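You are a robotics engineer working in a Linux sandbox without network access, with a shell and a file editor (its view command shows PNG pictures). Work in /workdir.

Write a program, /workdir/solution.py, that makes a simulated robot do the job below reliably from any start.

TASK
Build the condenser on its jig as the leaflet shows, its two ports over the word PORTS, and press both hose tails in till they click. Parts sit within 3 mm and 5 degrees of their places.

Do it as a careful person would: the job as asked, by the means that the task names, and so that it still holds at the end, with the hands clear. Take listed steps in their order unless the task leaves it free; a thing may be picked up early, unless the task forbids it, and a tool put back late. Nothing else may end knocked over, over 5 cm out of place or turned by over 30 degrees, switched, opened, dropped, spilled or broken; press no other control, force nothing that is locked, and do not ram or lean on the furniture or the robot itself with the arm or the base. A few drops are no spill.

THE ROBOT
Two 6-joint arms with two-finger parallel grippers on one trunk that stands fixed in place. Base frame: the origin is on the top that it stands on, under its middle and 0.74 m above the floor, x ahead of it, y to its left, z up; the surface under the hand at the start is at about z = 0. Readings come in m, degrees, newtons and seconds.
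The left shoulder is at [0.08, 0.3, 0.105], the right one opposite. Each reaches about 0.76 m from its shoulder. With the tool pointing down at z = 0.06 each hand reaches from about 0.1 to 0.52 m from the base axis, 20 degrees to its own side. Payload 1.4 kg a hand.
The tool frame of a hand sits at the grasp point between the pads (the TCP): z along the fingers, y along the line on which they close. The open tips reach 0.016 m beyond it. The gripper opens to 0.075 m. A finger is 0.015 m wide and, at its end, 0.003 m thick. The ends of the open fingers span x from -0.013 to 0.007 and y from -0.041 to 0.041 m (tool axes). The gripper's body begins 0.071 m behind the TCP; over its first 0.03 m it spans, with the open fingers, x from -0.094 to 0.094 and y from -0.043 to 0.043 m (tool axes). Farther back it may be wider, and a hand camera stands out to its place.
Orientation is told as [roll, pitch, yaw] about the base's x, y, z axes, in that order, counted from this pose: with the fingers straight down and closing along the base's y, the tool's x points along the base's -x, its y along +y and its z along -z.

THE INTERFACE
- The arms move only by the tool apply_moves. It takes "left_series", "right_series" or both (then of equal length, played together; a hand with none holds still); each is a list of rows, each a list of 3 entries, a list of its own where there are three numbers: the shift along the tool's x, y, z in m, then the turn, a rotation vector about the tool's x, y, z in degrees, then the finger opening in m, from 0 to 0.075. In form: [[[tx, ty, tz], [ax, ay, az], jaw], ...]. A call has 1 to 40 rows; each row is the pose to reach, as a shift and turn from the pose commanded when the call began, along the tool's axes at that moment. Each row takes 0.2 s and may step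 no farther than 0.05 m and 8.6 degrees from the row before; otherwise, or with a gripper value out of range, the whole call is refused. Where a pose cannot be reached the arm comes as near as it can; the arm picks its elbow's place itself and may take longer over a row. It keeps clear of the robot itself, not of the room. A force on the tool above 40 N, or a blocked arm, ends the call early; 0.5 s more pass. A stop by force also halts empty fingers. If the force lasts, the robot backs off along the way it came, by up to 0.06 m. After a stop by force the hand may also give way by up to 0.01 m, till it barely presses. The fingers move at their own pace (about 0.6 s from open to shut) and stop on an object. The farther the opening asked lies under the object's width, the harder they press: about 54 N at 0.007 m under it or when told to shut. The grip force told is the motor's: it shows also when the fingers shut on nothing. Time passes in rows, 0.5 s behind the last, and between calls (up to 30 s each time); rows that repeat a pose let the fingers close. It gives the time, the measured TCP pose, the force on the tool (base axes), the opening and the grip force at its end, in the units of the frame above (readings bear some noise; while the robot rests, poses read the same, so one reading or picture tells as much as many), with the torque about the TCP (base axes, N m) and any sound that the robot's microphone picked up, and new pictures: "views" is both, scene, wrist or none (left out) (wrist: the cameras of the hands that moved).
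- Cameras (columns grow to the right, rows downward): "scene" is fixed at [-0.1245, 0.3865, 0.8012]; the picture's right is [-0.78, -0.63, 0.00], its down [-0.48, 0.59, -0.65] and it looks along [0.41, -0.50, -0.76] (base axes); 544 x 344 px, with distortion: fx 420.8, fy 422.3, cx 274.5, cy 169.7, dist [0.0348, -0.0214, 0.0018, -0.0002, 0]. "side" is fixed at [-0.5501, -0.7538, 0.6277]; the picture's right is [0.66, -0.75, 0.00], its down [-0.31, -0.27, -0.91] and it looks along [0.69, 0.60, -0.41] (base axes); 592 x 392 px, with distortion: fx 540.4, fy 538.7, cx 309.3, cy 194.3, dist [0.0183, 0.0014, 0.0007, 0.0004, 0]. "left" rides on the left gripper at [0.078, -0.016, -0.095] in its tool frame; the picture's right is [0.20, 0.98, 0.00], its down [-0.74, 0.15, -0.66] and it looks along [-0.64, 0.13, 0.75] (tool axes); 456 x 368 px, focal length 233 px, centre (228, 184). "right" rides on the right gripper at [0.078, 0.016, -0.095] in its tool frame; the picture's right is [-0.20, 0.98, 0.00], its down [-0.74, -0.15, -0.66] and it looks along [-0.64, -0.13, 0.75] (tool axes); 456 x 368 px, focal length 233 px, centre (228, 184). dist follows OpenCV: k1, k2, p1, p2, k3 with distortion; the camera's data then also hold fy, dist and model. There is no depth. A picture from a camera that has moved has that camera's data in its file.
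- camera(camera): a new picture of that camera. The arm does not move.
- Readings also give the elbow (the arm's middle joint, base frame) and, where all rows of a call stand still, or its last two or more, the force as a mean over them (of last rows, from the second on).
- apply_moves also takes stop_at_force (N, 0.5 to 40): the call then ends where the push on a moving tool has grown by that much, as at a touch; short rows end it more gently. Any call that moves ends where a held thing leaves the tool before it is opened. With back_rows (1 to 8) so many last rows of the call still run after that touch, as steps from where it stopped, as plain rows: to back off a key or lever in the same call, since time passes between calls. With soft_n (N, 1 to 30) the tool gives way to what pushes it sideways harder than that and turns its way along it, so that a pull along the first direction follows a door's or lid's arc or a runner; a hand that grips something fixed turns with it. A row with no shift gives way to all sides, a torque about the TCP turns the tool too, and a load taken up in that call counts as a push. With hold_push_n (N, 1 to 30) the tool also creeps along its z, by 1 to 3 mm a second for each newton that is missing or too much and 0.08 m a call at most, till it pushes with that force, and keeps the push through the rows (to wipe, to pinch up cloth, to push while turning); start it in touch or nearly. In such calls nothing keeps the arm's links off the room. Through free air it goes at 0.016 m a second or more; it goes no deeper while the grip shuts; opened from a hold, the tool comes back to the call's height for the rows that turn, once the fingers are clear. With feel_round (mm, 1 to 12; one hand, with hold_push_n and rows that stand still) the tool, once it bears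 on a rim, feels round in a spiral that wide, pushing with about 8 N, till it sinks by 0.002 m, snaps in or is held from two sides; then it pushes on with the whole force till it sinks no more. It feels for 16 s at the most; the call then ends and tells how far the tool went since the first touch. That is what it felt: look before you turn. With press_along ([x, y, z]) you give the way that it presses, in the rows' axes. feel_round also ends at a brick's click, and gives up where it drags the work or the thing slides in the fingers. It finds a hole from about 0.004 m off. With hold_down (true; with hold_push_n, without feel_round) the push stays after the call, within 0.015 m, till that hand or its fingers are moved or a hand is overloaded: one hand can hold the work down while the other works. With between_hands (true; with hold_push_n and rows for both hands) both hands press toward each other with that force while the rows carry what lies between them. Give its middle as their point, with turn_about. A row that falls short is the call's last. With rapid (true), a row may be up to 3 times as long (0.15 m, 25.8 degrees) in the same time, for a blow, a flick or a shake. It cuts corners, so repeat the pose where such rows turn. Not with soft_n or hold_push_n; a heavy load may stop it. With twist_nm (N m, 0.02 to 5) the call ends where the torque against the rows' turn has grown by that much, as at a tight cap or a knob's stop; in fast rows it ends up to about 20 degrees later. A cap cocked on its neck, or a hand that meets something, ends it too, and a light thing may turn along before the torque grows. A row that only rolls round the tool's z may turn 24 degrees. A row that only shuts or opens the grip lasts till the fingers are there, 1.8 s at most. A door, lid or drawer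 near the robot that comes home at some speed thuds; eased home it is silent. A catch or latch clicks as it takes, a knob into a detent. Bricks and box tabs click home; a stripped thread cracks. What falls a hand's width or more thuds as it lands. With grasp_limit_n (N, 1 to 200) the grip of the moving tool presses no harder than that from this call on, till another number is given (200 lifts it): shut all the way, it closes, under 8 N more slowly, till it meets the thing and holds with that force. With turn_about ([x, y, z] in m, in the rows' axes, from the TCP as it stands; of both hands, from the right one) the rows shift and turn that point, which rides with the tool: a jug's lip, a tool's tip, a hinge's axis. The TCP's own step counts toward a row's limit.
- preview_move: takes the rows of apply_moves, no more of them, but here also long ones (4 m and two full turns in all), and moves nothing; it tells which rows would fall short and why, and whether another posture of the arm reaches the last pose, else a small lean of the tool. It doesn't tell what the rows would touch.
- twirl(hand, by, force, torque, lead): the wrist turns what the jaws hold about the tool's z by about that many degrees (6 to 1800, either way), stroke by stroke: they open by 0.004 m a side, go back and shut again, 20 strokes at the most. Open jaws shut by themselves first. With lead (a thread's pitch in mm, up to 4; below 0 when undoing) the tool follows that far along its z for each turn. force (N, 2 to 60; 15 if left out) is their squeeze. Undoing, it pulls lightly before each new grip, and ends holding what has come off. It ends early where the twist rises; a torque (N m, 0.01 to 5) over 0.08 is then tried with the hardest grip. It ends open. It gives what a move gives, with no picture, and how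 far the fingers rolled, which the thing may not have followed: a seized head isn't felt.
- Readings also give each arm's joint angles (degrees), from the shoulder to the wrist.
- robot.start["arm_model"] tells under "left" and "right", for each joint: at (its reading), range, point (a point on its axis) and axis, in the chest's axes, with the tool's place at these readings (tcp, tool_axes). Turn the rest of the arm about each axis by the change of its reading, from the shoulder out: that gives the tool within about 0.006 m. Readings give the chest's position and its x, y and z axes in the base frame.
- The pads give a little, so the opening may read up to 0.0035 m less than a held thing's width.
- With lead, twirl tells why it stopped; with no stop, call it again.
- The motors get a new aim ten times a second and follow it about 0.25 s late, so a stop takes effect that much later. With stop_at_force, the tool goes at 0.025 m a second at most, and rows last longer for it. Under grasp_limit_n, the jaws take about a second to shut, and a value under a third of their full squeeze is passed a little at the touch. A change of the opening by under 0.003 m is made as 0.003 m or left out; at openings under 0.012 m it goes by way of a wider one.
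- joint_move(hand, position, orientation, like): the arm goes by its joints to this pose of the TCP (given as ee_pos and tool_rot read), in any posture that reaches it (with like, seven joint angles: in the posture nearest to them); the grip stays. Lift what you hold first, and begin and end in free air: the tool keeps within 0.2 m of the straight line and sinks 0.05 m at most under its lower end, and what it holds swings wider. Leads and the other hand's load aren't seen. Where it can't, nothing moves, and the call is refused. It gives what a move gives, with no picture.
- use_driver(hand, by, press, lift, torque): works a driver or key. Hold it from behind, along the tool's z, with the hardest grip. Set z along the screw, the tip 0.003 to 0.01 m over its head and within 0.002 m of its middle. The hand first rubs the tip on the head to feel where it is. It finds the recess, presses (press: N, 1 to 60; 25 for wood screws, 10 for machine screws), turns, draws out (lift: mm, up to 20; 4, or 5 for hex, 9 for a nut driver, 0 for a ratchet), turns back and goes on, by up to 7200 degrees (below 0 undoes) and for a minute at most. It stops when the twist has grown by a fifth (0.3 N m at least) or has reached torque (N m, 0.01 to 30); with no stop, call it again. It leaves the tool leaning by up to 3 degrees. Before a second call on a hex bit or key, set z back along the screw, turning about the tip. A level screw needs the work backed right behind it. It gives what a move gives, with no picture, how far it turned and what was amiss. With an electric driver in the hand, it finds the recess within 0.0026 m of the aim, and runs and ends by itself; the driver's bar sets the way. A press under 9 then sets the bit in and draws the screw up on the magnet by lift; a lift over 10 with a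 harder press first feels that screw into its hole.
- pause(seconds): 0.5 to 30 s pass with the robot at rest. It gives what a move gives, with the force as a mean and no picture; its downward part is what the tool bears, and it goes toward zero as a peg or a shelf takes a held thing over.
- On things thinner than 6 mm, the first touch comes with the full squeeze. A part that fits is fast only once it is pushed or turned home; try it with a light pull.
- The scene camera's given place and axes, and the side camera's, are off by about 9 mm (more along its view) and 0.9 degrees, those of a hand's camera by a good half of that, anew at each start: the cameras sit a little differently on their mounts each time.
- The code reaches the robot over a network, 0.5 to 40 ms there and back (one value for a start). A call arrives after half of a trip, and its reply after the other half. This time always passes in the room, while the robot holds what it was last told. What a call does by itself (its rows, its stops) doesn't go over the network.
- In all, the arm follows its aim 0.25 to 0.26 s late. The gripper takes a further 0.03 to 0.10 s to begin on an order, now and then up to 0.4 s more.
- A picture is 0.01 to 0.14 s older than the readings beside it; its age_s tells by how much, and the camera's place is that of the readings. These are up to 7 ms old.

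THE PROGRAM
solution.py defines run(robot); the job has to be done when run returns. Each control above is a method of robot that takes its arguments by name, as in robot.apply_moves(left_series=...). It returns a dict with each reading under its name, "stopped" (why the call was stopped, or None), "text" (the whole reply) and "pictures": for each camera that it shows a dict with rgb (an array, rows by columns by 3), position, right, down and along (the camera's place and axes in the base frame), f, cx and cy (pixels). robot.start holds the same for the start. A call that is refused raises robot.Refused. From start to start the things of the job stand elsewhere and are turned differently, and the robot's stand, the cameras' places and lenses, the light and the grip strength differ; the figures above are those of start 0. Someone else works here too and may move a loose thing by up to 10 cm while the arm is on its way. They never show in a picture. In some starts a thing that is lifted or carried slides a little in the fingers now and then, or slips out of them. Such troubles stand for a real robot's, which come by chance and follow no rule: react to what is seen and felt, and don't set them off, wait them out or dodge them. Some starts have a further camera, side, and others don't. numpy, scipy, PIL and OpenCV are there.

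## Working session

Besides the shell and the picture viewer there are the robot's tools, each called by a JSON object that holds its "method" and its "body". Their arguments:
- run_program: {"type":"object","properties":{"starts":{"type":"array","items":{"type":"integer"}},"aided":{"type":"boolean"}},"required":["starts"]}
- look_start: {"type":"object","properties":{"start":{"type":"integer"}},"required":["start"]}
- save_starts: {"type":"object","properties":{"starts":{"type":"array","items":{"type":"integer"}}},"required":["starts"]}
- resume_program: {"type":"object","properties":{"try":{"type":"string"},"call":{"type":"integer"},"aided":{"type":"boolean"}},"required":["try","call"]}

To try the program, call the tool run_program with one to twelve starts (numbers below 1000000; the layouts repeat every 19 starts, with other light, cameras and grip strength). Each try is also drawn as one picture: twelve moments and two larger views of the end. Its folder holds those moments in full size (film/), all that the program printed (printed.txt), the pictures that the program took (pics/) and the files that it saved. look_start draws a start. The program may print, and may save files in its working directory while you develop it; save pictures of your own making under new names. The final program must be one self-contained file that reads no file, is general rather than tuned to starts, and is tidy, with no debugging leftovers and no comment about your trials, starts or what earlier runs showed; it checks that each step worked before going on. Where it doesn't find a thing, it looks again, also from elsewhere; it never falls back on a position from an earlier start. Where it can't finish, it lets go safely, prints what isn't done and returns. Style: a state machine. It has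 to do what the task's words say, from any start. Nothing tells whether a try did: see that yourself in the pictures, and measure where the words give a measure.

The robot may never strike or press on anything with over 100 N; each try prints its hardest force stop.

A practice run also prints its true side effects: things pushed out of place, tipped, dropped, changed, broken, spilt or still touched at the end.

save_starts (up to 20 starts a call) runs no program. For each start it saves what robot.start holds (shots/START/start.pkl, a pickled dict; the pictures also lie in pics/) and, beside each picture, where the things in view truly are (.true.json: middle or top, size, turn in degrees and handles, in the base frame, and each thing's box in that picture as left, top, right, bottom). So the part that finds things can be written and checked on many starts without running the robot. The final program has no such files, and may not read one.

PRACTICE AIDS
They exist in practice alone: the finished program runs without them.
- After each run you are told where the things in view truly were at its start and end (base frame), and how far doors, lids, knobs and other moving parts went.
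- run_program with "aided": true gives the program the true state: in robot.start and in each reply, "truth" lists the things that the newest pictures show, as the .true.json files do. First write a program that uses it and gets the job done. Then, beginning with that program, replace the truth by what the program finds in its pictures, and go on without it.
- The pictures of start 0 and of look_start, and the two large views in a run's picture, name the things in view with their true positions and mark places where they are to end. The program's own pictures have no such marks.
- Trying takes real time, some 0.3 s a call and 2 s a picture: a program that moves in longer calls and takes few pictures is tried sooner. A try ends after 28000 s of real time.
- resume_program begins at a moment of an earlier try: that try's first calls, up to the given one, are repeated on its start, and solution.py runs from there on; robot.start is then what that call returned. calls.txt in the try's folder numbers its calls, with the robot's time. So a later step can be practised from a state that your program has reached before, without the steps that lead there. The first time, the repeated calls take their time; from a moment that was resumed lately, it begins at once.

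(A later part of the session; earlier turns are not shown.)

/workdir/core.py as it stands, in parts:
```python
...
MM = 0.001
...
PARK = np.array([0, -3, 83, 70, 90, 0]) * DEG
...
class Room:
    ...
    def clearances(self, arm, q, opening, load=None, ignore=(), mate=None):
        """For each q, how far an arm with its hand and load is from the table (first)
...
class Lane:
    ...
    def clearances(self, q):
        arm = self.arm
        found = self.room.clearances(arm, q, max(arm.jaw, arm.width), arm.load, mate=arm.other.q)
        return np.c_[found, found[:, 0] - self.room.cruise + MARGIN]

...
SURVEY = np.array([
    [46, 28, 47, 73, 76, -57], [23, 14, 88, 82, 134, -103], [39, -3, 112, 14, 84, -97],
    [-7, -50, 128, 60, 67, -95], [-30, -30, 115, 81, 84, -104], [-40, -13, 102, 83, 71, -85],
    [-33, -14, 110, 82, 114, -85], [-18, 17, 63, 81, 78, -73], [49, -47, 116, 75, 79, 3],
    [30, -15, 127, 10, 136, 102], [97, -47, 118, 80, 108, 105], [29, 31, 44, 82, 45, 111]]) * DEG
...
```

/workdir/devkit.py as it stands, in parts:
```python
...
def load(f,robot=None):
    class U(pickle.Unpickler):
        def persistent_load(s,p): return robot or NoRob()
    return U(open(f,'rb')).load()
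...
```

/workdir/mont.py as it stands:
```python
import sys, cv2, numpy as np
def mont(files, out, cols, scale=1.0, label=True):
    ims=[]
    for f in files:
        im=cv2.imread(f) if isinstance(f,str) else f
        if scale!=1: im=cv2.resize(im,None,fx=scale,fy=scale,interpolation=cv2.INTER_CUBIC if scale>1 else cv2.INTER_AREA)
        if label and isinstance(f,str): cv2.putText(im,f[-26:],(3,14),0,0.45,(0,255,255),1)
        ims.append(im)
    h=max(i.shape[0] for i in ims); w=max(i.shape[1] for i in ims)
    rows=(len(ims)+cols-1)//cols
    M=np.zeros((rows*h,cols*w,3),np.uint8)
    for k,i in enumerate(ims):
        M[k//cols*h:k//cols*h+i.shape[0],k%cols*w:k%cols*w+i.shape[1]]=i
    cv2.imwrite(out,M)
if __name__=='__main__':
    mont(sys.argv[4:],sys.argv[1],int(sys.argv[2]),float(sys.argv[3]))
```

```bash
cd /workdir && cat devkit.py dev_run.py build.py t30.py t31.py ed.py; ls; ls runs | tail -30
```

```text
"""dev only: pickling of job state, drawing"""
import sys,pickle,time,types,io
sys.path.insert(0,'/workdir')
from core import *
import core
np.set_printoptions(precision=2,suppress=True,linewidth=200)
class Rob:
    def __init__(s,robot): s._r=robot; s.start=robot.start; s.Refused=robot.Refused; s.n=0; s.log=[]
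    def __getattr__(s,name):
        f=getattr(s._r,name)
        def call(**kw):
            o=f(**kw); s.n+=1
            s.log.append((name,kw,{k:v for k,v in o.items() if k!='pictures'})); return o
        return call
class _P(pickle.Pickler):
    def persistent_id(s,o): return 'robot' if isinstance(o,Rob) or type(o).__name__=='NoRob' else None
class NoRob: pass
def save(obj,f):
    with open(f,'wb') as h: _P(h).dump(obj)
def load(f,robot=None):
    class U(pickle.Unpickler):
        def persistent_load(s,p): return robot or NoRob()
    return U(open(f,'rb')).load()
def _vstate(s): return {k:v for k,v in s.__dict__.items() if k not in ('hidden','colours','warmth','slopes','maps','features')}
core.View.__getstate__=_vstate
def _astate(s): return {**s.__dict__,'shapes':{},'reply':{k:v for k,v in s.reply.items() if k!='pictures'}}
core.Arm.__getstate__=_astate
import json,glob
def truth_things(st):
    th={}
    for f in glob.glob(f'/workdir/shots/{st%19}/pics/*.true.json'):
        for t in json.load(open(f))['things']: th[(t['name'],tuple(t['centre']))]=t
    return list(th.values())
def truth_bodies(st):
    out=[]
    for t in truth_things(st):
        c=np.array(t['centre']); y=t['yaw']*DEG; n=t['name']; f=pose([c[0],c[1],0])@spin(y)
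        if n=='vapour tube': out.append(part('tube',shifted(f,0.016*EZ)))
        if n=='drilled collar': out.append(part('collar',f))
        if n=='copper cone': out.append(part('cone',f))
        if n=='peg board': out.append(part('board',f))
        if n=='leaflet': out.append(part('leaflet',f@spin(90*DEG)))
        if n=='water jacket': out.append(part('jacket',f@spin(-90*DEG)@pose([-0.01,0,0])))
        if n=='brass hose tail': out.append(part('tail',f@LYING))
    return out
def draw(v,bodies,scale=3,box=None):
    im=cv2.resize(v.rgb[...,::-1],None,fx=scale,fy=scale,interpolation=cv2.INTER_CUBIC)
    for b in bodies:
        e=carry(inverse(b.frame),v.eye[:3,3])
        L=[l for s in b.solids for l in s.outline(e,1.5*MM)]
        if not L: continue
        P=carry(b.frame,np.concatenate([l[0] for l in L])); d=P-v.eye[:3,3]; r=np.linalg.norm(d,axis=1)
        px,z=v.project(P[b.hit(v.eye[:3,3],d/r[:,None])>r-0.0015])
        for p in px[z>0.02]: cv2.circle(im,tuple(((p+0.5)*scale-0.5).round().astype(int)),1 if scale>2 else 0,(0,255,0),-1)
    return im
def crop(v,b,bodies,size=400,pad=1.15):
    c,r=ball_round(b.skin()); px,z=v.project(c); h=max(int(r/z*v.focal*pad),8); s=size/(2*h)
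    M=np.array([[s,0,size/2-s*px[0]],[0,s,size/2-s*px[1]]])
    im=cv2.warpAffine(v.rgb[...,::-1],M,(size,size),flags=cv2.INTER_CUBIC)
    for b in bodies:
        e=carry(inverse(b.frame),v.eye[:3,3])
        L=[l for so in b.solids for l in so.outline(e,1.5*MM)]
        P=carry(b.frame,np.concatenate([l[0] for l in L])); d=P-v.eye[:3,3]; r=np.linalg.norm(d,axis=1)
        p,z=v.project(P[b.hit(v.eye[:3,3],d/r[:,None])>r-0.0015])
        for u in (p@M[:,:2].T+M[:,2])[z>0.02].round().astype(int):
            if 0<=u[0]<size and 0<=u[1]<size: im[u[1],u[0]]=(0,255,0)
    return im
import os,traceback
from mont import mont
def fmt(w):
    if isinstance(w,np.ndarray): return '['+' '.join(fmt(x) for x in w)+']'
    if isinstance(w,(list,tuple)): return '('+' '.join(fmt(x) for x in w)+')'
    if isinstance(w,(float,np.floating)): return ('%.4f'%w if 0<abs(w)<0.005 and False else '%.2f'%w).rstrip('0').rstrip('.') if abs(w)>=0.005 else '0'
    return str(w)
def drive(robot,resume=None,until=None,pics=True,patch=None,maxsteps=400):
    """runs the state machine, logging to log.txt, pickling at each state"""
    robot=Rob(robot); log=open('log.txt','w',buffering=1); os.makedirs('st',exist_ok=True); os.makedirs('fit',exist_ok=True)
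    core.note=lambda *w: print(*[fmt(x) for x in w],file=log)
    orun=core.Fit.run; cnt=[0]
    def frun(s,*a,**k):
        if pics and len(s.views)<=3: save((s,a),'fit/%04d_%03d.pkl'%(robot.n,cnt[0]+1))
        r=orun(s,*a,**k)
        if pics and len(s.views)<=3:
            cnt[0]+=1; cv2.imwrite('fit/%04d_%03d.jpg'%(robot.n,cnt[0]),np.hstack([draw(v,s.bodies,2) for v in s.views]),[1,90])
        return r
    core.Fit.run=frun
    odrive=core.Arm.drive
    def adrive(s,*a,**k):
        r=odrive(s,*a,**k)
        if not r: core.note('!! drive',robot.n,s.reply['stopped'],s.reply['text'][:250].replace('\n',' '))
        return r
    core.Arm.drive=adrive
    if resume:
        job,name,n=load('/workdir/runs/'+resume,robot); robot.n=n
        for a in job.arms: a.clicked=False; a.note(robot.start)
        job.__dict__={'troubles':0,'surveys':1,**job.__dict__}
        for b in job.room.things: b.solids=MODELS[b.kind]
        if job.seats:
            new=seats_on(job.jig)
            for o,w in zip(job.seats,new):
                w.body=o.body
                if job.way and job.way.seat is o: job.way.seat=w
            job.seats=new
        state=getattr(job,name)
    else: job=Job(robot); state=job.wake
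    if patch: state=patch(job) or state
    t=time.time()
    for _ in range(maxsteps):
        if not state or (until and until(job,state.__name__)): break
        core.note('>',state.__name__,robot.n,int(time.time()-t))
        save((job,state.__name__,robot.n),'st/%04d_%s.pkl'%(robot.n,state.__name__))
        try: state=job.step(state) if hasattr(job,'step') else state()
        except Exception: core.note(traceback.format_exc()[-900:]); break
    if state: save((job,state.__name__,robot.n),'st/%04d_end.pkl'%robot.n)
    pickle.dump(robot.log,open('calls.pkl','wb'))
    print('calls',robot.n,'seated',len(job.seated),'wall',int(time.time()-t))
    return job,robot
import sys
# usage: dev_run.py RESUME|- UNTIL-expression [patch body]
r=None if sys.argv[1]=='-' else sys.argv[1]
patch=sys.argv[3] if len(sys.argv)>3 else 'pass'
open('/workdir/solution.py','w').write(f'''import os; os.environ['OMP_NUM_THREADS']=os.environ['OPENBLAS_NUM_THREADS']='1'
import sys; sys.path.insert(0,'/workdir')
from devkit import *
def patch(job):
    {patch}
def run(robot):
    drive(robot,resume={r!r},until=lambda job,name: {sys.argv[2]},patch=patch)
''')
import glob,sys
src=''.join(open(f).read() for f in sorted(glob.glob('/workdir/src/p*.py')))
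open('/workdir/core.py','w').write(src.rstrip()+'\n')
import os; os.environ['OMP_NUM_THREADS']=os.environ['OPENBLAS_NUM_THREADS']='1'
from devkit import *
core.note=lambda *w: print(*[fmt(x) for x in w])
import sys
for f in sys.argv[1:]:
    job,name,n=load(f)
    t=time.time(); s=job.study(); print(time.time()-t); 
    print(job.jig.place, heading(job.jig.frame[:3,0])/DEG)
    s=job.choose(); print(time.time()-t)
import os; os.environ['OMP_NUM_THREADS']=os.environ['OPENBLAS_NUM_THREADS']='1'
from devkit import *
core.note=lambda *w: print(*[fmt(x) for x in w])
job,name,n=load(sys.argv[1]); room=job.room
def sweep(s,q):
    print('  sweep',s.side,np.round(q/DEG),np.round(travel(s.q,q),2),round(time.time()-t,1)); s.q=q.copy(); s.command=q.copy()
def look(s): print('look',round(time.time()-t,1)); sys.exit()
Arm.sweep=sweep; Arm.look=look
t=time.time()
getattr(job,name)()
def sub(f,a,b):
    f='/workdir/src/'+f if '/' not in f else f
    import glob; f=glob.glob(f+'*')[0]
    s=open(f).read(); assert s.count(a)==1,(f,s.count(a),a); open(f,'w').write(s.replace(a,b))
def between(f,a,b,new):
    import glob; f=glob.glob('/workdir/src/'+f+'*')[0]
    s=open(f).read(); assert s.count(a)==1,(f,s.count(a),a); i=s.index(a); j=s.index(b,i+1) if b else len(s); open(f,'w').write(s[:i]+new+s[j:])
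__pycache__
ba.py
build.py
chk.py
core.py
dev.py
dev_run.py
devkit.py
dims.py
ed.py
fitm.py
kin.py
lay.py
mont.py
opt_survey.py
pics
plot.py
runs
sfm.py
shots
solution.py
src
src_028
start0
t1.py
t10.py
t11.py
t12.py
t13.py
t14.py
t15.py
t16.py
t17.py
t18.py
t19.py
t2.py
t20.py
t21.py
t22.py
t23.py
t24.py
t25.py
t26.py
t3.py
t30.py
t31.py
t32.py
t33.py
t34.py
t35.py
t36.py
t37.py
t4.py
t5.py
t6.py
t7.py
t8.py
t9.py
v
016_start0
017_start0
018_start0
019_start0
020_start0
021_start0
022_start0
023_start0
024_start0
025_start0
026_start0
027_start1
027_start2
027_start3
027_start4
027_start5
027_start6
027_start7
027_start8
027_start9
028_start1
028_start2
028_start3
028_start4
028_start5
028_start6
028_start7
028_start8
028_start9
029_start0
```

```bash
cd /workdir; ls runs/028_start9 runs/028_start9/st | head -120
```

```text
runs/028_start9:
calls.pkl
calls.txt
film
film.png
fit
log.txt
pics
printed.txt
solution.py
st

runs/028_start9/st:
0000_wake.pkl
0004_survey.pkl
0066_choose.pkl
0066_reach.pkl
0066_study.pkl
0083_take.pkl
0085_bring.pkl
0088_insert.pkl
0114_release.pkl
0116_verify.pkl
0121_choose.pkl
0121_reach.pkl
0136_take.pkl
0138_bring.pkl
0141_insert.pkl
0169_release.pkl
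0171_verify.pkl
0174_choose.pkl
0174_reach.pkl
0185_take.pkl
0187_bring.pkl
0190_insert.pkl
0205_release.pkl
0207_verify.pkl
0210_choose.pkl
0210_reach.pkl
0219_take.pkl
0221_bring.pkl
0224_insert.pkl
0238_release.pkl
0240_verify.pkl
0243_choose.pkl
0243_reach.pkl
0254_take.pkl
0256_bring.pkl
0258_recover.pkl
0258_survey.pkl
0315_choose.pkl
0315_reach.pkl
0315_study.pkl
0326_take.pkl
0328_bring.pkl
0330_recover.pkl
0330_survey.pkl
0387_choose.pkl
0387_recover.pkl
0387_study.pkl
0387_survey.pkl
0441_choose.pkl
0441_recover.pkl
0441_study.pkl
0441_survey.pkl
0495_choose.pkl
0495_recover.pkl
0495_study.pkl
0495_survey.pkl
0551_choose.pkl
0551_study.pkl
```

View /workdir/start0/pics/000_scene.png

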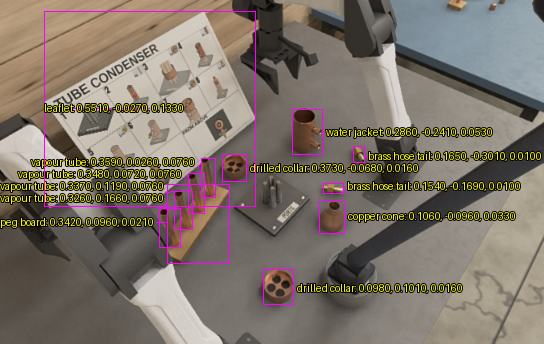

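```bash
cd /workdir && python3 build.py && cat > t40.py <<'EOF'
import os; os.environ['OMP_NUM_THREADS']=os.environ['OPENBLAS_NUM_THREADS']='1'
from devkit import *
job,name,n=load('runs/028_start9/st/0004_survey.pkl'); room=job.room
for arm in job.arms:
    print(arm.side, arm.chain.points[0])
    print(np.round(room.clearances(arm,SURVEY,0.0,mate=arm.other.q)/MM))
job,name,n=load('runs/028_start9/st/0330_survey.pkl'); room=job.room
for arm in job.arms:
    print(arm.side)
    c=room.clearances(arm,SURVEY,0.0,mate=PARK)/MM
    print(np.round(np.c_[c[:,:11],c[:,11:].min(1)]))
import glob
for s in range(19):
    d=pickle.load(open(f'shots/{s}/start.pkl','rb'))
    print(s,[np.round(np.array(d['arm_model'][k]['point'][0])+d['chest position'],3) for k in ('left','right')], d['left_ee_pos'],d['right_ee_pos'])
EOF
python3 t40.py
```

```text
right [ 0.06 -0.3   0.06]
[[216. 113. 384. 168. 115. 156. 246. 246. 296. 162. 181.  90.]
 [165. 119. 311. 158. 115. 347. 223. 356. 252. 193. 223.  31.]
 [199. 121. 299. 283. 115. 252. 213. 213. 271. 189. 204.  26.]
 [189.  97.  74.  97. 101. 476.  96. 413. 439. 173. 203. 185.]
 [163. 112. 125.  88. 115. 440.  83. 505. 437. 165. 158. 229.]
 [164. 119. 195. 123. 115. 461. 135. 562. 403. 188. 191. 183.]
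 [168. 119. 189. 106. 115. 464. 112. 590. 388. 187. 195. 171.]
 [201. 118. 332. 178. 115. 491. 264. 535. 222. 219. 249.  18.]
 [194. 100.  58.  30. 115. 367.  70. 322. 527. 155. 176. 306.]
 [193. 119. 244. 211. 102. 309. 204. 265. 259. 195. 221.  16.]
 [195. 100.  55.  87. 112. 358.  83. 301. 589. 148. 104. 334.]
 [258. 111. 386. 168. 115. 189. 265. 265. 207. 187. 217.  38.]]
left [0.06 0.3  0.06]
[[216. 113. 384. 176. 115. 150. 241. 241. 217. 162. 181.  85.]
 [165. 119. 311. 155. 115. 347. 382. 202. 194. 193. 223.  31.]
 [199. 121. 299. 282. 115. 241. 213. 191. 185. 189. 204.  26.]
 [189.  97.  74.  97. 101. 480. 413.  91. 109. 173. 203. 182.]
 [163. 112. 125.  91. 115. 440. 495.  89.  14. 165. 158. 229.]
 [164. 119. 195. 124. 115. 461. 540. 133.   4. 188. 191. 187.]
 [169. 119. 189. 110. 115. 464. 562. 102.  -7. 187. 195. 171.]
 [201. 118. 332. 180. 115. 491. 516. 272.   9. 219. 249.  48.]
 [194. 100.  58.  24. 115. 379. 320.  69.  33. 160. 167. 317.]
 [195. 119. 244. 221. 102. 324. 250. 225. 157. 195. 221.  16.]
 [195. 100.  55.  85. 113. 358. 306.  83. -14. 145. 104. 334.]
 [258. 111. 386. 171. 115. 190. 269. 269. 207. 187. 217.  38.]]
right
[[227. 114. 384. 164. 115. 160. 253. 250. 296. 166. 185. 113.]
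 [175. 120. 311. 165. 115. 349. 231. 364. 249. 197. 227.  69.]
 [215. 122. 299. 290. 115. 253. 225. 226. 262. 193. 208.  84.]
 [201.  98.  74. 104. 102. 486. 100. 422. 437. 177. 207.  95.]
 [173. 113. 125.  96. 115. 443.  90. 518. 440. 169. 162. 127.]
 [171. 120. 195. 129. 115. 465. 137. 575. 405. 192. 194. 132.]
 [179. 120. 189. 117. 115. 468. 121. 606. 389. 191. 199. 140.]
 [210. 119. 332. 173. 115. 496. 249. 549. 224. 223. 253. 122.]
 [204. 100.  58.  33. 115. 377.  76. 331. 524. 161. 184. 159.]
 [212. 119. 244. 214. 104. 315. 206. 303. 252. 199. 225.  83.]
 [210. 100.  55.  94. 114. 354.  95. 298. 591. 163.  89. 137.]
 [266. 112. 386. 169. 115. 195. 268. 271. 207. 191. 221. 111.]]
left
[[237. 119. 384. 186. 115. 146. 254. 251. 217. 160. 177.  98.]
 [175. 125. 311. 172. 115. 349. 375. 217. 194. 191. 221. 141.]
 [228. 127. 299. 294. 115. 240. 207. 205. 183. 189. 201. 103.]
 [217. 103.  74. 115. 101. 487. 416. 106. 108. 178. 208. 194.]
 [180. 118. 125. 106. 115. 447. 506. 106.   9. 166. 161. 217.]
 [177. 125. 195. 142. 115. 466. 549. 148.  -6. 188. 190. 200.]
 [178. 125. 189. 125. 115. 469. 573. 119. -10. 187. 195. 202.]
 [219. 124. 332. 195. 115. 496. 518. 265.   9. 218. 248. 210.]
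 [214. 105.  58.  30. 115. 377. 324.  84.  27. 164. 162. 202.]
 [219. 125. 244. 233. 102. 314. 266. 231. 154. 195. 218. 150.]
 [218. 105.  55. 102. 113. 344. 292.  97. -16. 168.  88. 239.]
 [271. 117. 386. 185. 115. 186. 274. 277. 206. 184. 214. 138.]]
0 [array([0.06, 0.3 , 0.06]), array([ 0.06, -0.3 ,  0.06])] [0.3968, 0.2953, 0.1261] [0.397, -0.2961, 0.1244]
1 [array([0.06, 0.3 , 0.06]), array([ 0.06, -0.3 ,  0.06])] [0.3972, 0.2954, 0.1223] [0.3932, -0.2956, 0.1257]
2 [array([0.06, 0.3 , 0.06]), array([ 0.06, -0.3 ,  0.06])] [0.3981, 0.2958, 0.1235] [0.3981, -0.2963, 0.1285]
3 [array([0.06, 0.3 , 0.06]), array([ 0.06, -0.3 ,  0.06])] [0.396, 0.2954, 0.1211] [0.3966, -0.2958, 0.1243]
4 [array([0.06, 0.3 , 0.06]), array([ 0.06, -0.3 ,  0.06])] [0.3043, 0.2959, 0.1234] [0.3975, -0.2955, 0.1251]
5 [array([0.06, 0.3 , 0.06]), array([ 0.06, -0.3 ,  0.06])] [0.3956, 0.2955, 0.1233] [0.398, -0.296, 0.126]
6 [array([0.06, 0.3 , 0.06]), array([ 0.06, -0.3 ,  0.06])] [0.3955, 0.2958, 0.1254] [0.3951, -0.2951, 0.1249]
7 [array([0.06, 0.3 , 0.06]), array([ 0.06, -0.3 ,  0.06])] [0.396, 0.2952, 0.1211] [0.3966, -0.2952, 0.1245]
8 [array([0.06, 0.3 , 0.06]), array([ 0.06, -0.3 ,  0.06])] [0.3963, 0.2956, 0.1194] [0.3979, -0.2952, 0.1242]
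9 [array([0.06, 0.3 , 0.06]), array([ 0.06, -0.3 ,  0.06])] [0.3981, 0.2957, 0.129] [0.3953, -0.2963, 0.1252]
10 [array([0.06, 0.3 , 0.06]), array([ 0.06, -0.3 ,  0.06])] [0.3961, 0.2958, 0.1219] [0.3977, -0.2958, 0.125]
11 [array([0.06, 0.3 , 0.06]), array([ 0.06, -0.3 ,  0.06])] [0.3954, 0.2954, 0.1321] [0.3969, -0.2956, 0.1294]
12 [array([0.06, 0.3 , 0.06]), array([ 0.06, -0.3 ,  0.06])] [0.3974, 0.2954, 0.121] [0.3972, -0.2956, 0.1246]
13 [array([0.06, 0.3 , 0.06]), array([ 0.06, -0.3 ,  0.06])] [0.3957, 0.2999, 0.1236] [0.3965, -0.2955, 0.1243]
14 [array([0.06, 0.3 , 0.06]), array([ 0.06, -0.3 ,  0.06])] [0.3976, 0.2956, 0.1113] [0.3967, -0.2953, 0.1243]
15 [array([0.06, 0.3 , 0.06]), array([ 0.06, -0.3 ,  0.06])] [0.3969, 0.2957, 0.1212] [0.3959, -0.2956, 0.1248]
16 [array([0.06, 0.3 , 0.06]), array([ 0.06, -0.3 ,  0.06])] [0.3977, 0.2948, 0.1186] [0.3969, -0.2957, 0.1245]
17 [array([0.06, 0.3 , 0.06]), array([ 0.06, -0.3 ,  0.06])] [0.3966, 0.2952, 0.1207] [0.3964, -0.2956, 0.1249]
18 [array([0.06, 0.3 , 0.06]), array([ 0.06, -0.3 ,  0.06])] [0.3983, 0.2951, 0.1174] [0.3966, -0.2955, 0.124]
```

```bash
cd /workdir && for s in 4 8 9 3; do echo "== $s"; grep -n -E "^(the|a tube)|width|^\*\*|!!" runs/028_start$s/log.txt | cut -c1-170 | head -40; grep -A1 "^> bring" runs/028_start$s/log.txt | grep held | cut -c1-120; done; python3 - <<'EOF'
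import pickle
for s in range(1,10):
    L=pickle.load(open(f'/workdir/runs/028_start{s}/calls.pkl','rb'))
    print(s,max(max(o['left_finger_force'],o['right_finger_force']) for n,k,o in L if 'left_finger_force' in o))
EOF
```

```text
== 4
20:a tube left (110 35) 0.9 True
26:  width 14.8
52:a tube right (110 45) 1.9 True
60:  width 14.8
83:a tube right (110 45) 2.8 True
91:  width 14.8
115:a tube right (110 55) 4.2 True
117:** trouble: the left arm has no free way
136:a tube right (110 55) 4.2 True
143:  width 14.8
165:the lower collar right (22 -33) 3.8 True
173:  width 57.2
202:the jacket right (80 40) 0.8 True
210:  width 53.3
274:** trouble: the jacket does not go in
  held ([0.55 144]) () [1.59 0.59 -0.24 0.14 0.22 -0.1] 
  held ([0.75 116]) () [0.69 -1.68 -2.2 0.11 0.67 -0.11] 
  held ([0.75 129]) () [-0.48 -0.3 -0.59 -0.29 -0.27 0.29] 
  held ([0.82 109]) () [-0.13 -0.94 0.19 -0.05 -0.48 0.07] 
  held ([0.45 583]) () [0.66 -0.69 -1.3 0.01 -0.13 -0.01] 
  held ([0.17 334]) () [2.29 0.33 -0.68 -0.19 0.45 0.14] 
== 8
20:a tube left (110 35) 0.8 True
26:  width 14.8
57:a tube right (110 35) 1.4 True
63:  width 14.8
91:a tube right (110 35) 2.4 True
98:  width 14.8
122:a tube right (110 45) 4 True
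129:  width 14.6
156:the lower collar right (22 -33) 3.6 True
164:  width 57.2
197:the jacket right (80 40) 0.8 True
206:  width 53.2
211:!! drive 336 stopped in row 7 (right hand): the held thing left the tool; the commanded pose is now the measured one time_s: 632.2 left_ee_pos: [0.3812, 0.2983, 0.238
212:** trouble: the right arm was stopped on its way
231:the jacket right (80 40) 0.8 True
238:  width 53.2
303:** trouble: the jacket does not go in
  held ([0.4 138]) () [0.43 -0.71 -0.22 0.35 -0.25 -0.25] 
  held ([0.59 149]) () [0.28 0.03 -0.06 -0.28 0.02 0.2] 
  held ([0.67 144]) () [1.5 -0.88 -0.6 -0.07 0.48 0.05] 
  held ([0.62 133]) () [-0.6 0.29 -0.22 -0.41 -0.72 0.4] 
  held ([0.54 529]) () [-0.2 -0.33 0.19 -0.05 -0.59 -0.08] 
  held ([0.45 371]) () [-0.12 -0.29 -0.39 -0.07 -0.28 0.04] 
  held ([0.15 354]) () [0.6 1.05 0.16 -0.23 -0.34 0.31] 
== 9
20:a tube right (110 35) 0.9 True
27:  width 15
56:a tube right (110 45) 1.9 True
64:  width 15
93:a tube right (110 55) 3.5 True
101:  width 15
122:a tube right (110 55) 4.3 True
129:  width 15
150:the lower collar right (22 -33) 3.3 True
158:  width 57.3
163:!! drive 258 stopped in row 8 (right hand): the held thing left the tool; the commanded pose is now the measured one time_s: 485.3 left_ee_pos: [0.3812, 0.3001, 0.237
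164:** trouble: the right arm was stopped on its way
180:the lower collar right (22 -33) 3.4 True
187:  width 57.6
192:!! drive 330 stopped in row 9 (right hand): the held thing left the tool; the commanded pose is now the measured one time_s: 671.2 left_ee_pos: [0.3798, 0.2995, 0.235
193:** trouble: the right arm was stopped on its way
209:** trouble: no way to bring the lower collar in
223:** trouble: no way to bring the lower collar in
238:** trouble: no way to bring the lower collar in
254:** trouble: no way to bring the lower collar in
  held ([0.63 153]) () [1.84 -0.65 -1.72 0.1 1.44 -0.07] 
  held ([0.7 125]) () [0.06 0.45 0.34 -0.07 -0.07 0.07] 
  held ([0.7 121]) () [0.05 0.46 -0.01 -0.05 0.1 0.07] 
  held ([0.76 122]) () [-0.18 -0.1 0.07 -0.01 -0.06 0.01] 
  held ([0.48 593]) () [-0.29 0.14 0.08 -0.04 -0.05 0.22] 
  held ([0.44 588]) () [-0.86 0.21 0.65 -0.06 -1.13 0.03] 
== 3
20:a tube right (110 35) 0.9 True
25:  width 15
55:a tube right (110 35) 1.4 True
61:  width 14.8
98:a tube right (110 35) 2.5 True
105:  width 15
128:a tube right (110 45) 4.1 True
135:  width 14.6
156:the lower collar right (22 -33) 3.6 True
163:  width 57.2
191:the jacket right (80 40) 0.8 True
199:  width 53.2
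232:the lower hose tail right (7 -65) 2.5 True
239:  width 20.4
273:the upper hose tail right ends 4.3 False
281:  width 45.9
288:the upper hose tail left (7 90) 1.3 True
295:  width 20.5
326:!! drive 506 stopped in row 5 (left hand): the arm was blocked; the commanded pose is now the measured one time_s: 935.5 left_ee_pos: [0.3036, -0.1404, 0.1075] left_t
340:the upper collar right (22 -33) 3 True
348:  width 57.5
384:the cone right (64 30) 0.4 True
391:  width 24.1
  held ([0.6 149]) () [0.6 0.24 -1.23 -0.31 -0.17 0.22] 
  held ([0.56 145]) () [-0.39 -0.12 1.06 -0.32 -0.56 0.22] 
  held ([0.69 145]) () [1.74 -0.43 -2.59 -0.23 1.03 0.17] 
  held ([0.75 119]) () [0.27 -1.85 -0.29 0.16 -0.02 -0.16] 
  held ([0.56 549]) () [-1.36 -0.53 0.75 0.16 -1.63 0] 
  held ([0.48 363]) () [0.03 0.03 -0.16 -0.13 -0.31 0.31] 
  held ([0.47 157]) () [-0.13 -0.52 0.36 0.1 0.41 0.09] [0 0 0 0 0 0]
  held ([0.47 151]) () [-1.71 0.35 1.15 -0.01 0.37 -0.15] [0.28 0.38 0.74 0.19 0.34 1.71]
  held ([0.52 564]) () [-0.35 -0.16 -1.7 0.18 -0.87 0.14] 
  held ([0.59 193]) () [-0.81 -0.86 0.45 0.03 0.73 -0.02] 
1 58.4
2 57.4
3 58.8
4 59.0
5 56.9
6 57.8
7 56.8
8 57.0
9 50.5
```

```bash
cd /workdir && sed -n 150,215p runs/028_start3/log.txt | cut -c1-190; grep -h "seated" runs/028_start*/log.txt | cut -c1-80 | awk '{printf "%s | ", $0; if (NR%3==0) print ""}'
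```

```text
  stir 29.13 1 -> [1.15 -2.34 29.75 -0.24 -0.26 0] [1.7 -0.4 0.3]
> release 262 643
  withdraw [0 0 1] 32 25
> verify 264 646
  seated [0.51 238] [0.66 0.59 -0.35 -0.1 -0.48 0]
> choose 267 652
the lower collar right (22 -33) 3.6 True
> reach 267 652
  route 1 3
  route 1 3
  seen [0.54 445] [1.22 -2.97 5.75 0.21 -0.33 -0.06]
  seen [0.5 562] [0.23 0.39 -0.19 0.35 0.03 -0.66]
> take 276 669
  width 57.2
> bring 278 674
  held ([0.56 549]) () [-1.36 -0.53 0.75 0.16 -1.63 0] 
  place 1.8 fall 0.01
  route 1 4
> insert 282 697
  held ([0.42 545] [0.51 92]) (0.4 0.51 0.41 0.58 0.58) [-0.35 -0.14 0.57 0.59 1.7 0.02] 
  miss [-0.23 3.37 146.23 0.04 0.1 0.61]
  held ([0.43 547] [0.37 85]) (0.42 0.41 0.41 0.55 0.52) [0.17 -0.07 -0.07 0.32 0.34 0.1] 
  miss [0.85 0.64 137.23 -0.05 -1 -0.11]
  stir 125.23 1 -> [0.03 2.3 124.32 0.92 -0.29 -0.22] [1 -0.4 -0.3]
  stir 121 1 -> [-0.68 2.19 119.8 0.89 0.12 0.15] [0 0.4 -1.3]
  held ([0.42 547] [0.3 189]) (0.45 0.38 0.44 0.64 0.64) [0.15 0.11 -0.16 -0.18 0.24 -0.02] 
  miss [0.15 -0.12 121.99 -0.03 0.47 -0.29]
  stir 109 0.98 -> [0.59 -0.44 109.11 -0.11 -0.12 0.08] [-0.8 -0.4 -1.3]
  stir 97.11 1 -> [0.59 0.05 96.53 0.11 -0.45 0.18] [0.9 -0.1 0.7]
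  stir 84.53 1 -> [0.24 -0.1 84.98 0.01 -0.45 -0.06] [0.1 -1.2 -0.4]
  stir 72.98 1 -> [0.47 -0.29 73.75 0.02 -0.53 -0.03] [0.7 -0.1 -0.2]
  stir 61.75 1 -> [-0.06 -0.33 60.9 0.02 -0.53 -0.14] [0.6 0.4 -1.6]
  stir 48.9 1 -> [-0.16 0.03 48.63 0.09 0.06 -0.09] [0 -0.3 -0.4]
  stir 36.63 1 -> [-0.24 0.03 35.19 0.11 -0.44 -0.11] [-0.6 -0.4 -0.6]
  stir 23.19 1 -> [-0.08 -0.13 21.8 0.11 -0.27 -0.2] [-0.3 0.4 0.6]
  stir 11 1 -> [0.12 -0.17 9.23 0.11 -0.36 -0.14] [-0.3 0.2 -0.8]
> release 305 780
  withdraw [0 0 1] 136 25
> verify 307 786
  seated [0.47 183] [-0.74 1.31 -0.01 1.01 0.79 0]
> choose 310 792
the jacket right (80 40) 0.8 True
> reach 310 793
  route 1 3
  seen [0.52 251] [-0.04 1.44 -0.27 0.17 -0.16 1.24]
  route 1 3
  seen [0.55 351] [-0.3 0.11 0.55 0.22 -0.07 -0.41]
  seen [0.51 379] [-0.25 -0.77 1.56 -0.23 0.11 -0.52]
> take 323 814
  width 53.2
> bring 325 819
  held ([0.48 363]) () [0.03 0.03 -0.16 -0.13 -0.31 0.31] 
  place 0.4 fall 0
  route 1 3
> insert 328 830
  held ([0.45 362] [0.61 127]) (0.36 0.09 0.14 0.51 0.5 0.42) [0.35 0.09 0.05 0.12 0.19 0.43] 
  miss [6.08 3.36 121.73 0.73 -1.62 -0.06]
  held ([0.44 362] [0.64 131]) (0.36 0.18 0.36 0.49 0.48 0.39) [-0.11 -0.03 0 0.03 -0.09 -0.04] 
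  miss [0.76 0.77 119.24 0.47 -0.29 0.36]
  held ([0.45 362] [0.62 134]) (0.36 0 0.31 0.55 0.54 0.38) [-0.01 0 0.19 0.01 0.01 0.04] 
  miss [-0.06 -0.47 115.91 -0.08 -0.1 -0.25]
  stir 106 0.98 -> [0.76 0.8 105.84 0.13 0 0.23] [0.3 0.4 -1.4]
  stir 93.84 1 -> [-0.27 1.74 94.18 0.51 0.01 0.21] [0.4 0.5 -1.9]
  stir 82.18 1 -> [0.93 -0.99 82.49 0 -0.1 0.06] [0.2 0.4 -2.2]
  stir 70.49 1 -> [0.16 0.33 69.51 0.37 0.01 0.12] [0.7 -0.3 -2.9]
  stir 57.51 1 -> [-0.33 -0.74 58 0.29 0 0.46] [-0.5 0.1 -2.3]
  seated [0.54 187] [-0.07 0.11 0.98 0.24 0.07 0] |   seated [0.66 143] [-1.51 -0.92 1.6 -0.59 0.1 0] |   seated [0.5 153] [-0.15 -2.31 0.35 -0.87 -0.07 0] | 
  seated [0.51 238] [0.66 0.59 -0.35 -0.1 -0.48 0] |   seated [0.47 183] [-0.74 1.31 -0.01 1.01 0.79 0] |   seated [0.54 270] [0.11 -1.67 0.75 -0.92 -0.19 -0.68] | 
  seated [0.45 265] [-0.13 0.96 -0.07 -0.24 -0.37 -1.25] |   seated [0.37 189] [-0.86 -1.82 3.03 -0.57 0.85 1.02] |   seated [0.39 453] [0.23 0.69 2.19 -1.52 0.2 0.69] | 
  seated [0.47 197] [-1.17 -0.22 0.72 -0.27 0.7 0] |   seated [0.56 254] [-0.46 -0.5 0.92 -0.15 0.54 0] |   seated [0.7 140] [0.63 0.14 0.26 -0.08 -0.27 0] | 
  seated [0.6 177] [1.42 0.05 -0.72 -0.89 -0.5 0] |   seated [0.55 239] [-1.62 -0.43 0.04 -0.13 0.65 0] |   seated [0.57 281] [0.81 0.6 -0.25 0.67 -0.16 0] | 
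  seated [0.69 188] [0.36 0.13 0.15 0.26 -0.04 0] |   seated [0.74 144] [-2.74 0.16 -0.14 -0.18 0.52 0] |   seated [0.65 176] [0.04 -0.56 0.2 -0.35 0.05 0] | 
  seated [0.52 148] [-0.18 0.02 1.13 -0.16 0.15 0] |   seated [0.42 252] [1.32 0.78 -0.88 0.7 -1.77 -0.01] |   seated [0.46 326] [-0.11 -0.1 0.11 -0.34 0.13 1.17] | 
  seated [0.68 206] [-0.23 -0.59 0.04 -0.07 0.13 0] |   seated [0.61 84] [-0.24 -0.33 0.05 0.34 0.21 0] |   seated [0.56 85] [-0.12 0.22 -0.23 -0.13 -0.04 0] | 
  seated [0.59 231] [0.65 0.27 0.04 0.15 -0.22 0] |   seated [0.53 276] [-0.06 -0.24 -0.3 0.8 -0.28 -0.03] |   seated [0.55 301] [0.38 -0.95 0.24 -0.84 0.03 1.33] | 
  seated [0.42 265] [-0.28 0.93 0.39 -0.43 0.36 -1.51] |   seated [0.51 271] [-1.72 1.06 0.56 -0.59 -0.51 -0.19] |   seated [0.55 432] [0.55 -0.39 1.59 0.34 0.81 1.69] | 
  seated [0.47 202] [0.3 0.01 0.75 0.07 -0.5 0] |   seated [0.61 227] [0.14 -0.88 0 -0.24 0.11 0] |   seated [0.4 142] [2.31 0.41 0.56 0.55 -1.14 0] | 
  seated [0.5 131] [-0.42 -1.37 0.09 -0.52 0.18 0] |   seated [0.64 215] [-1.54 0.08 0.05 0.02 0.3 0] |   seated [0.5 273] [0.44 0.81 -0.19 1.13 -0.06 0] | 
  seated [0.61 192] [0.24 0.19 0.77 0.18 0.27 0] |   seated [0.63 201] [-4.48 1.15 0.71 0.41 0.86 0] |   seated [0.53 160] [-3.47 -0.89 0.48 0.26 1.11 0] | 
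  seated [0.62 231] [-0.52 0.11 -0.14 -0.2 -0.1 0] | 
```

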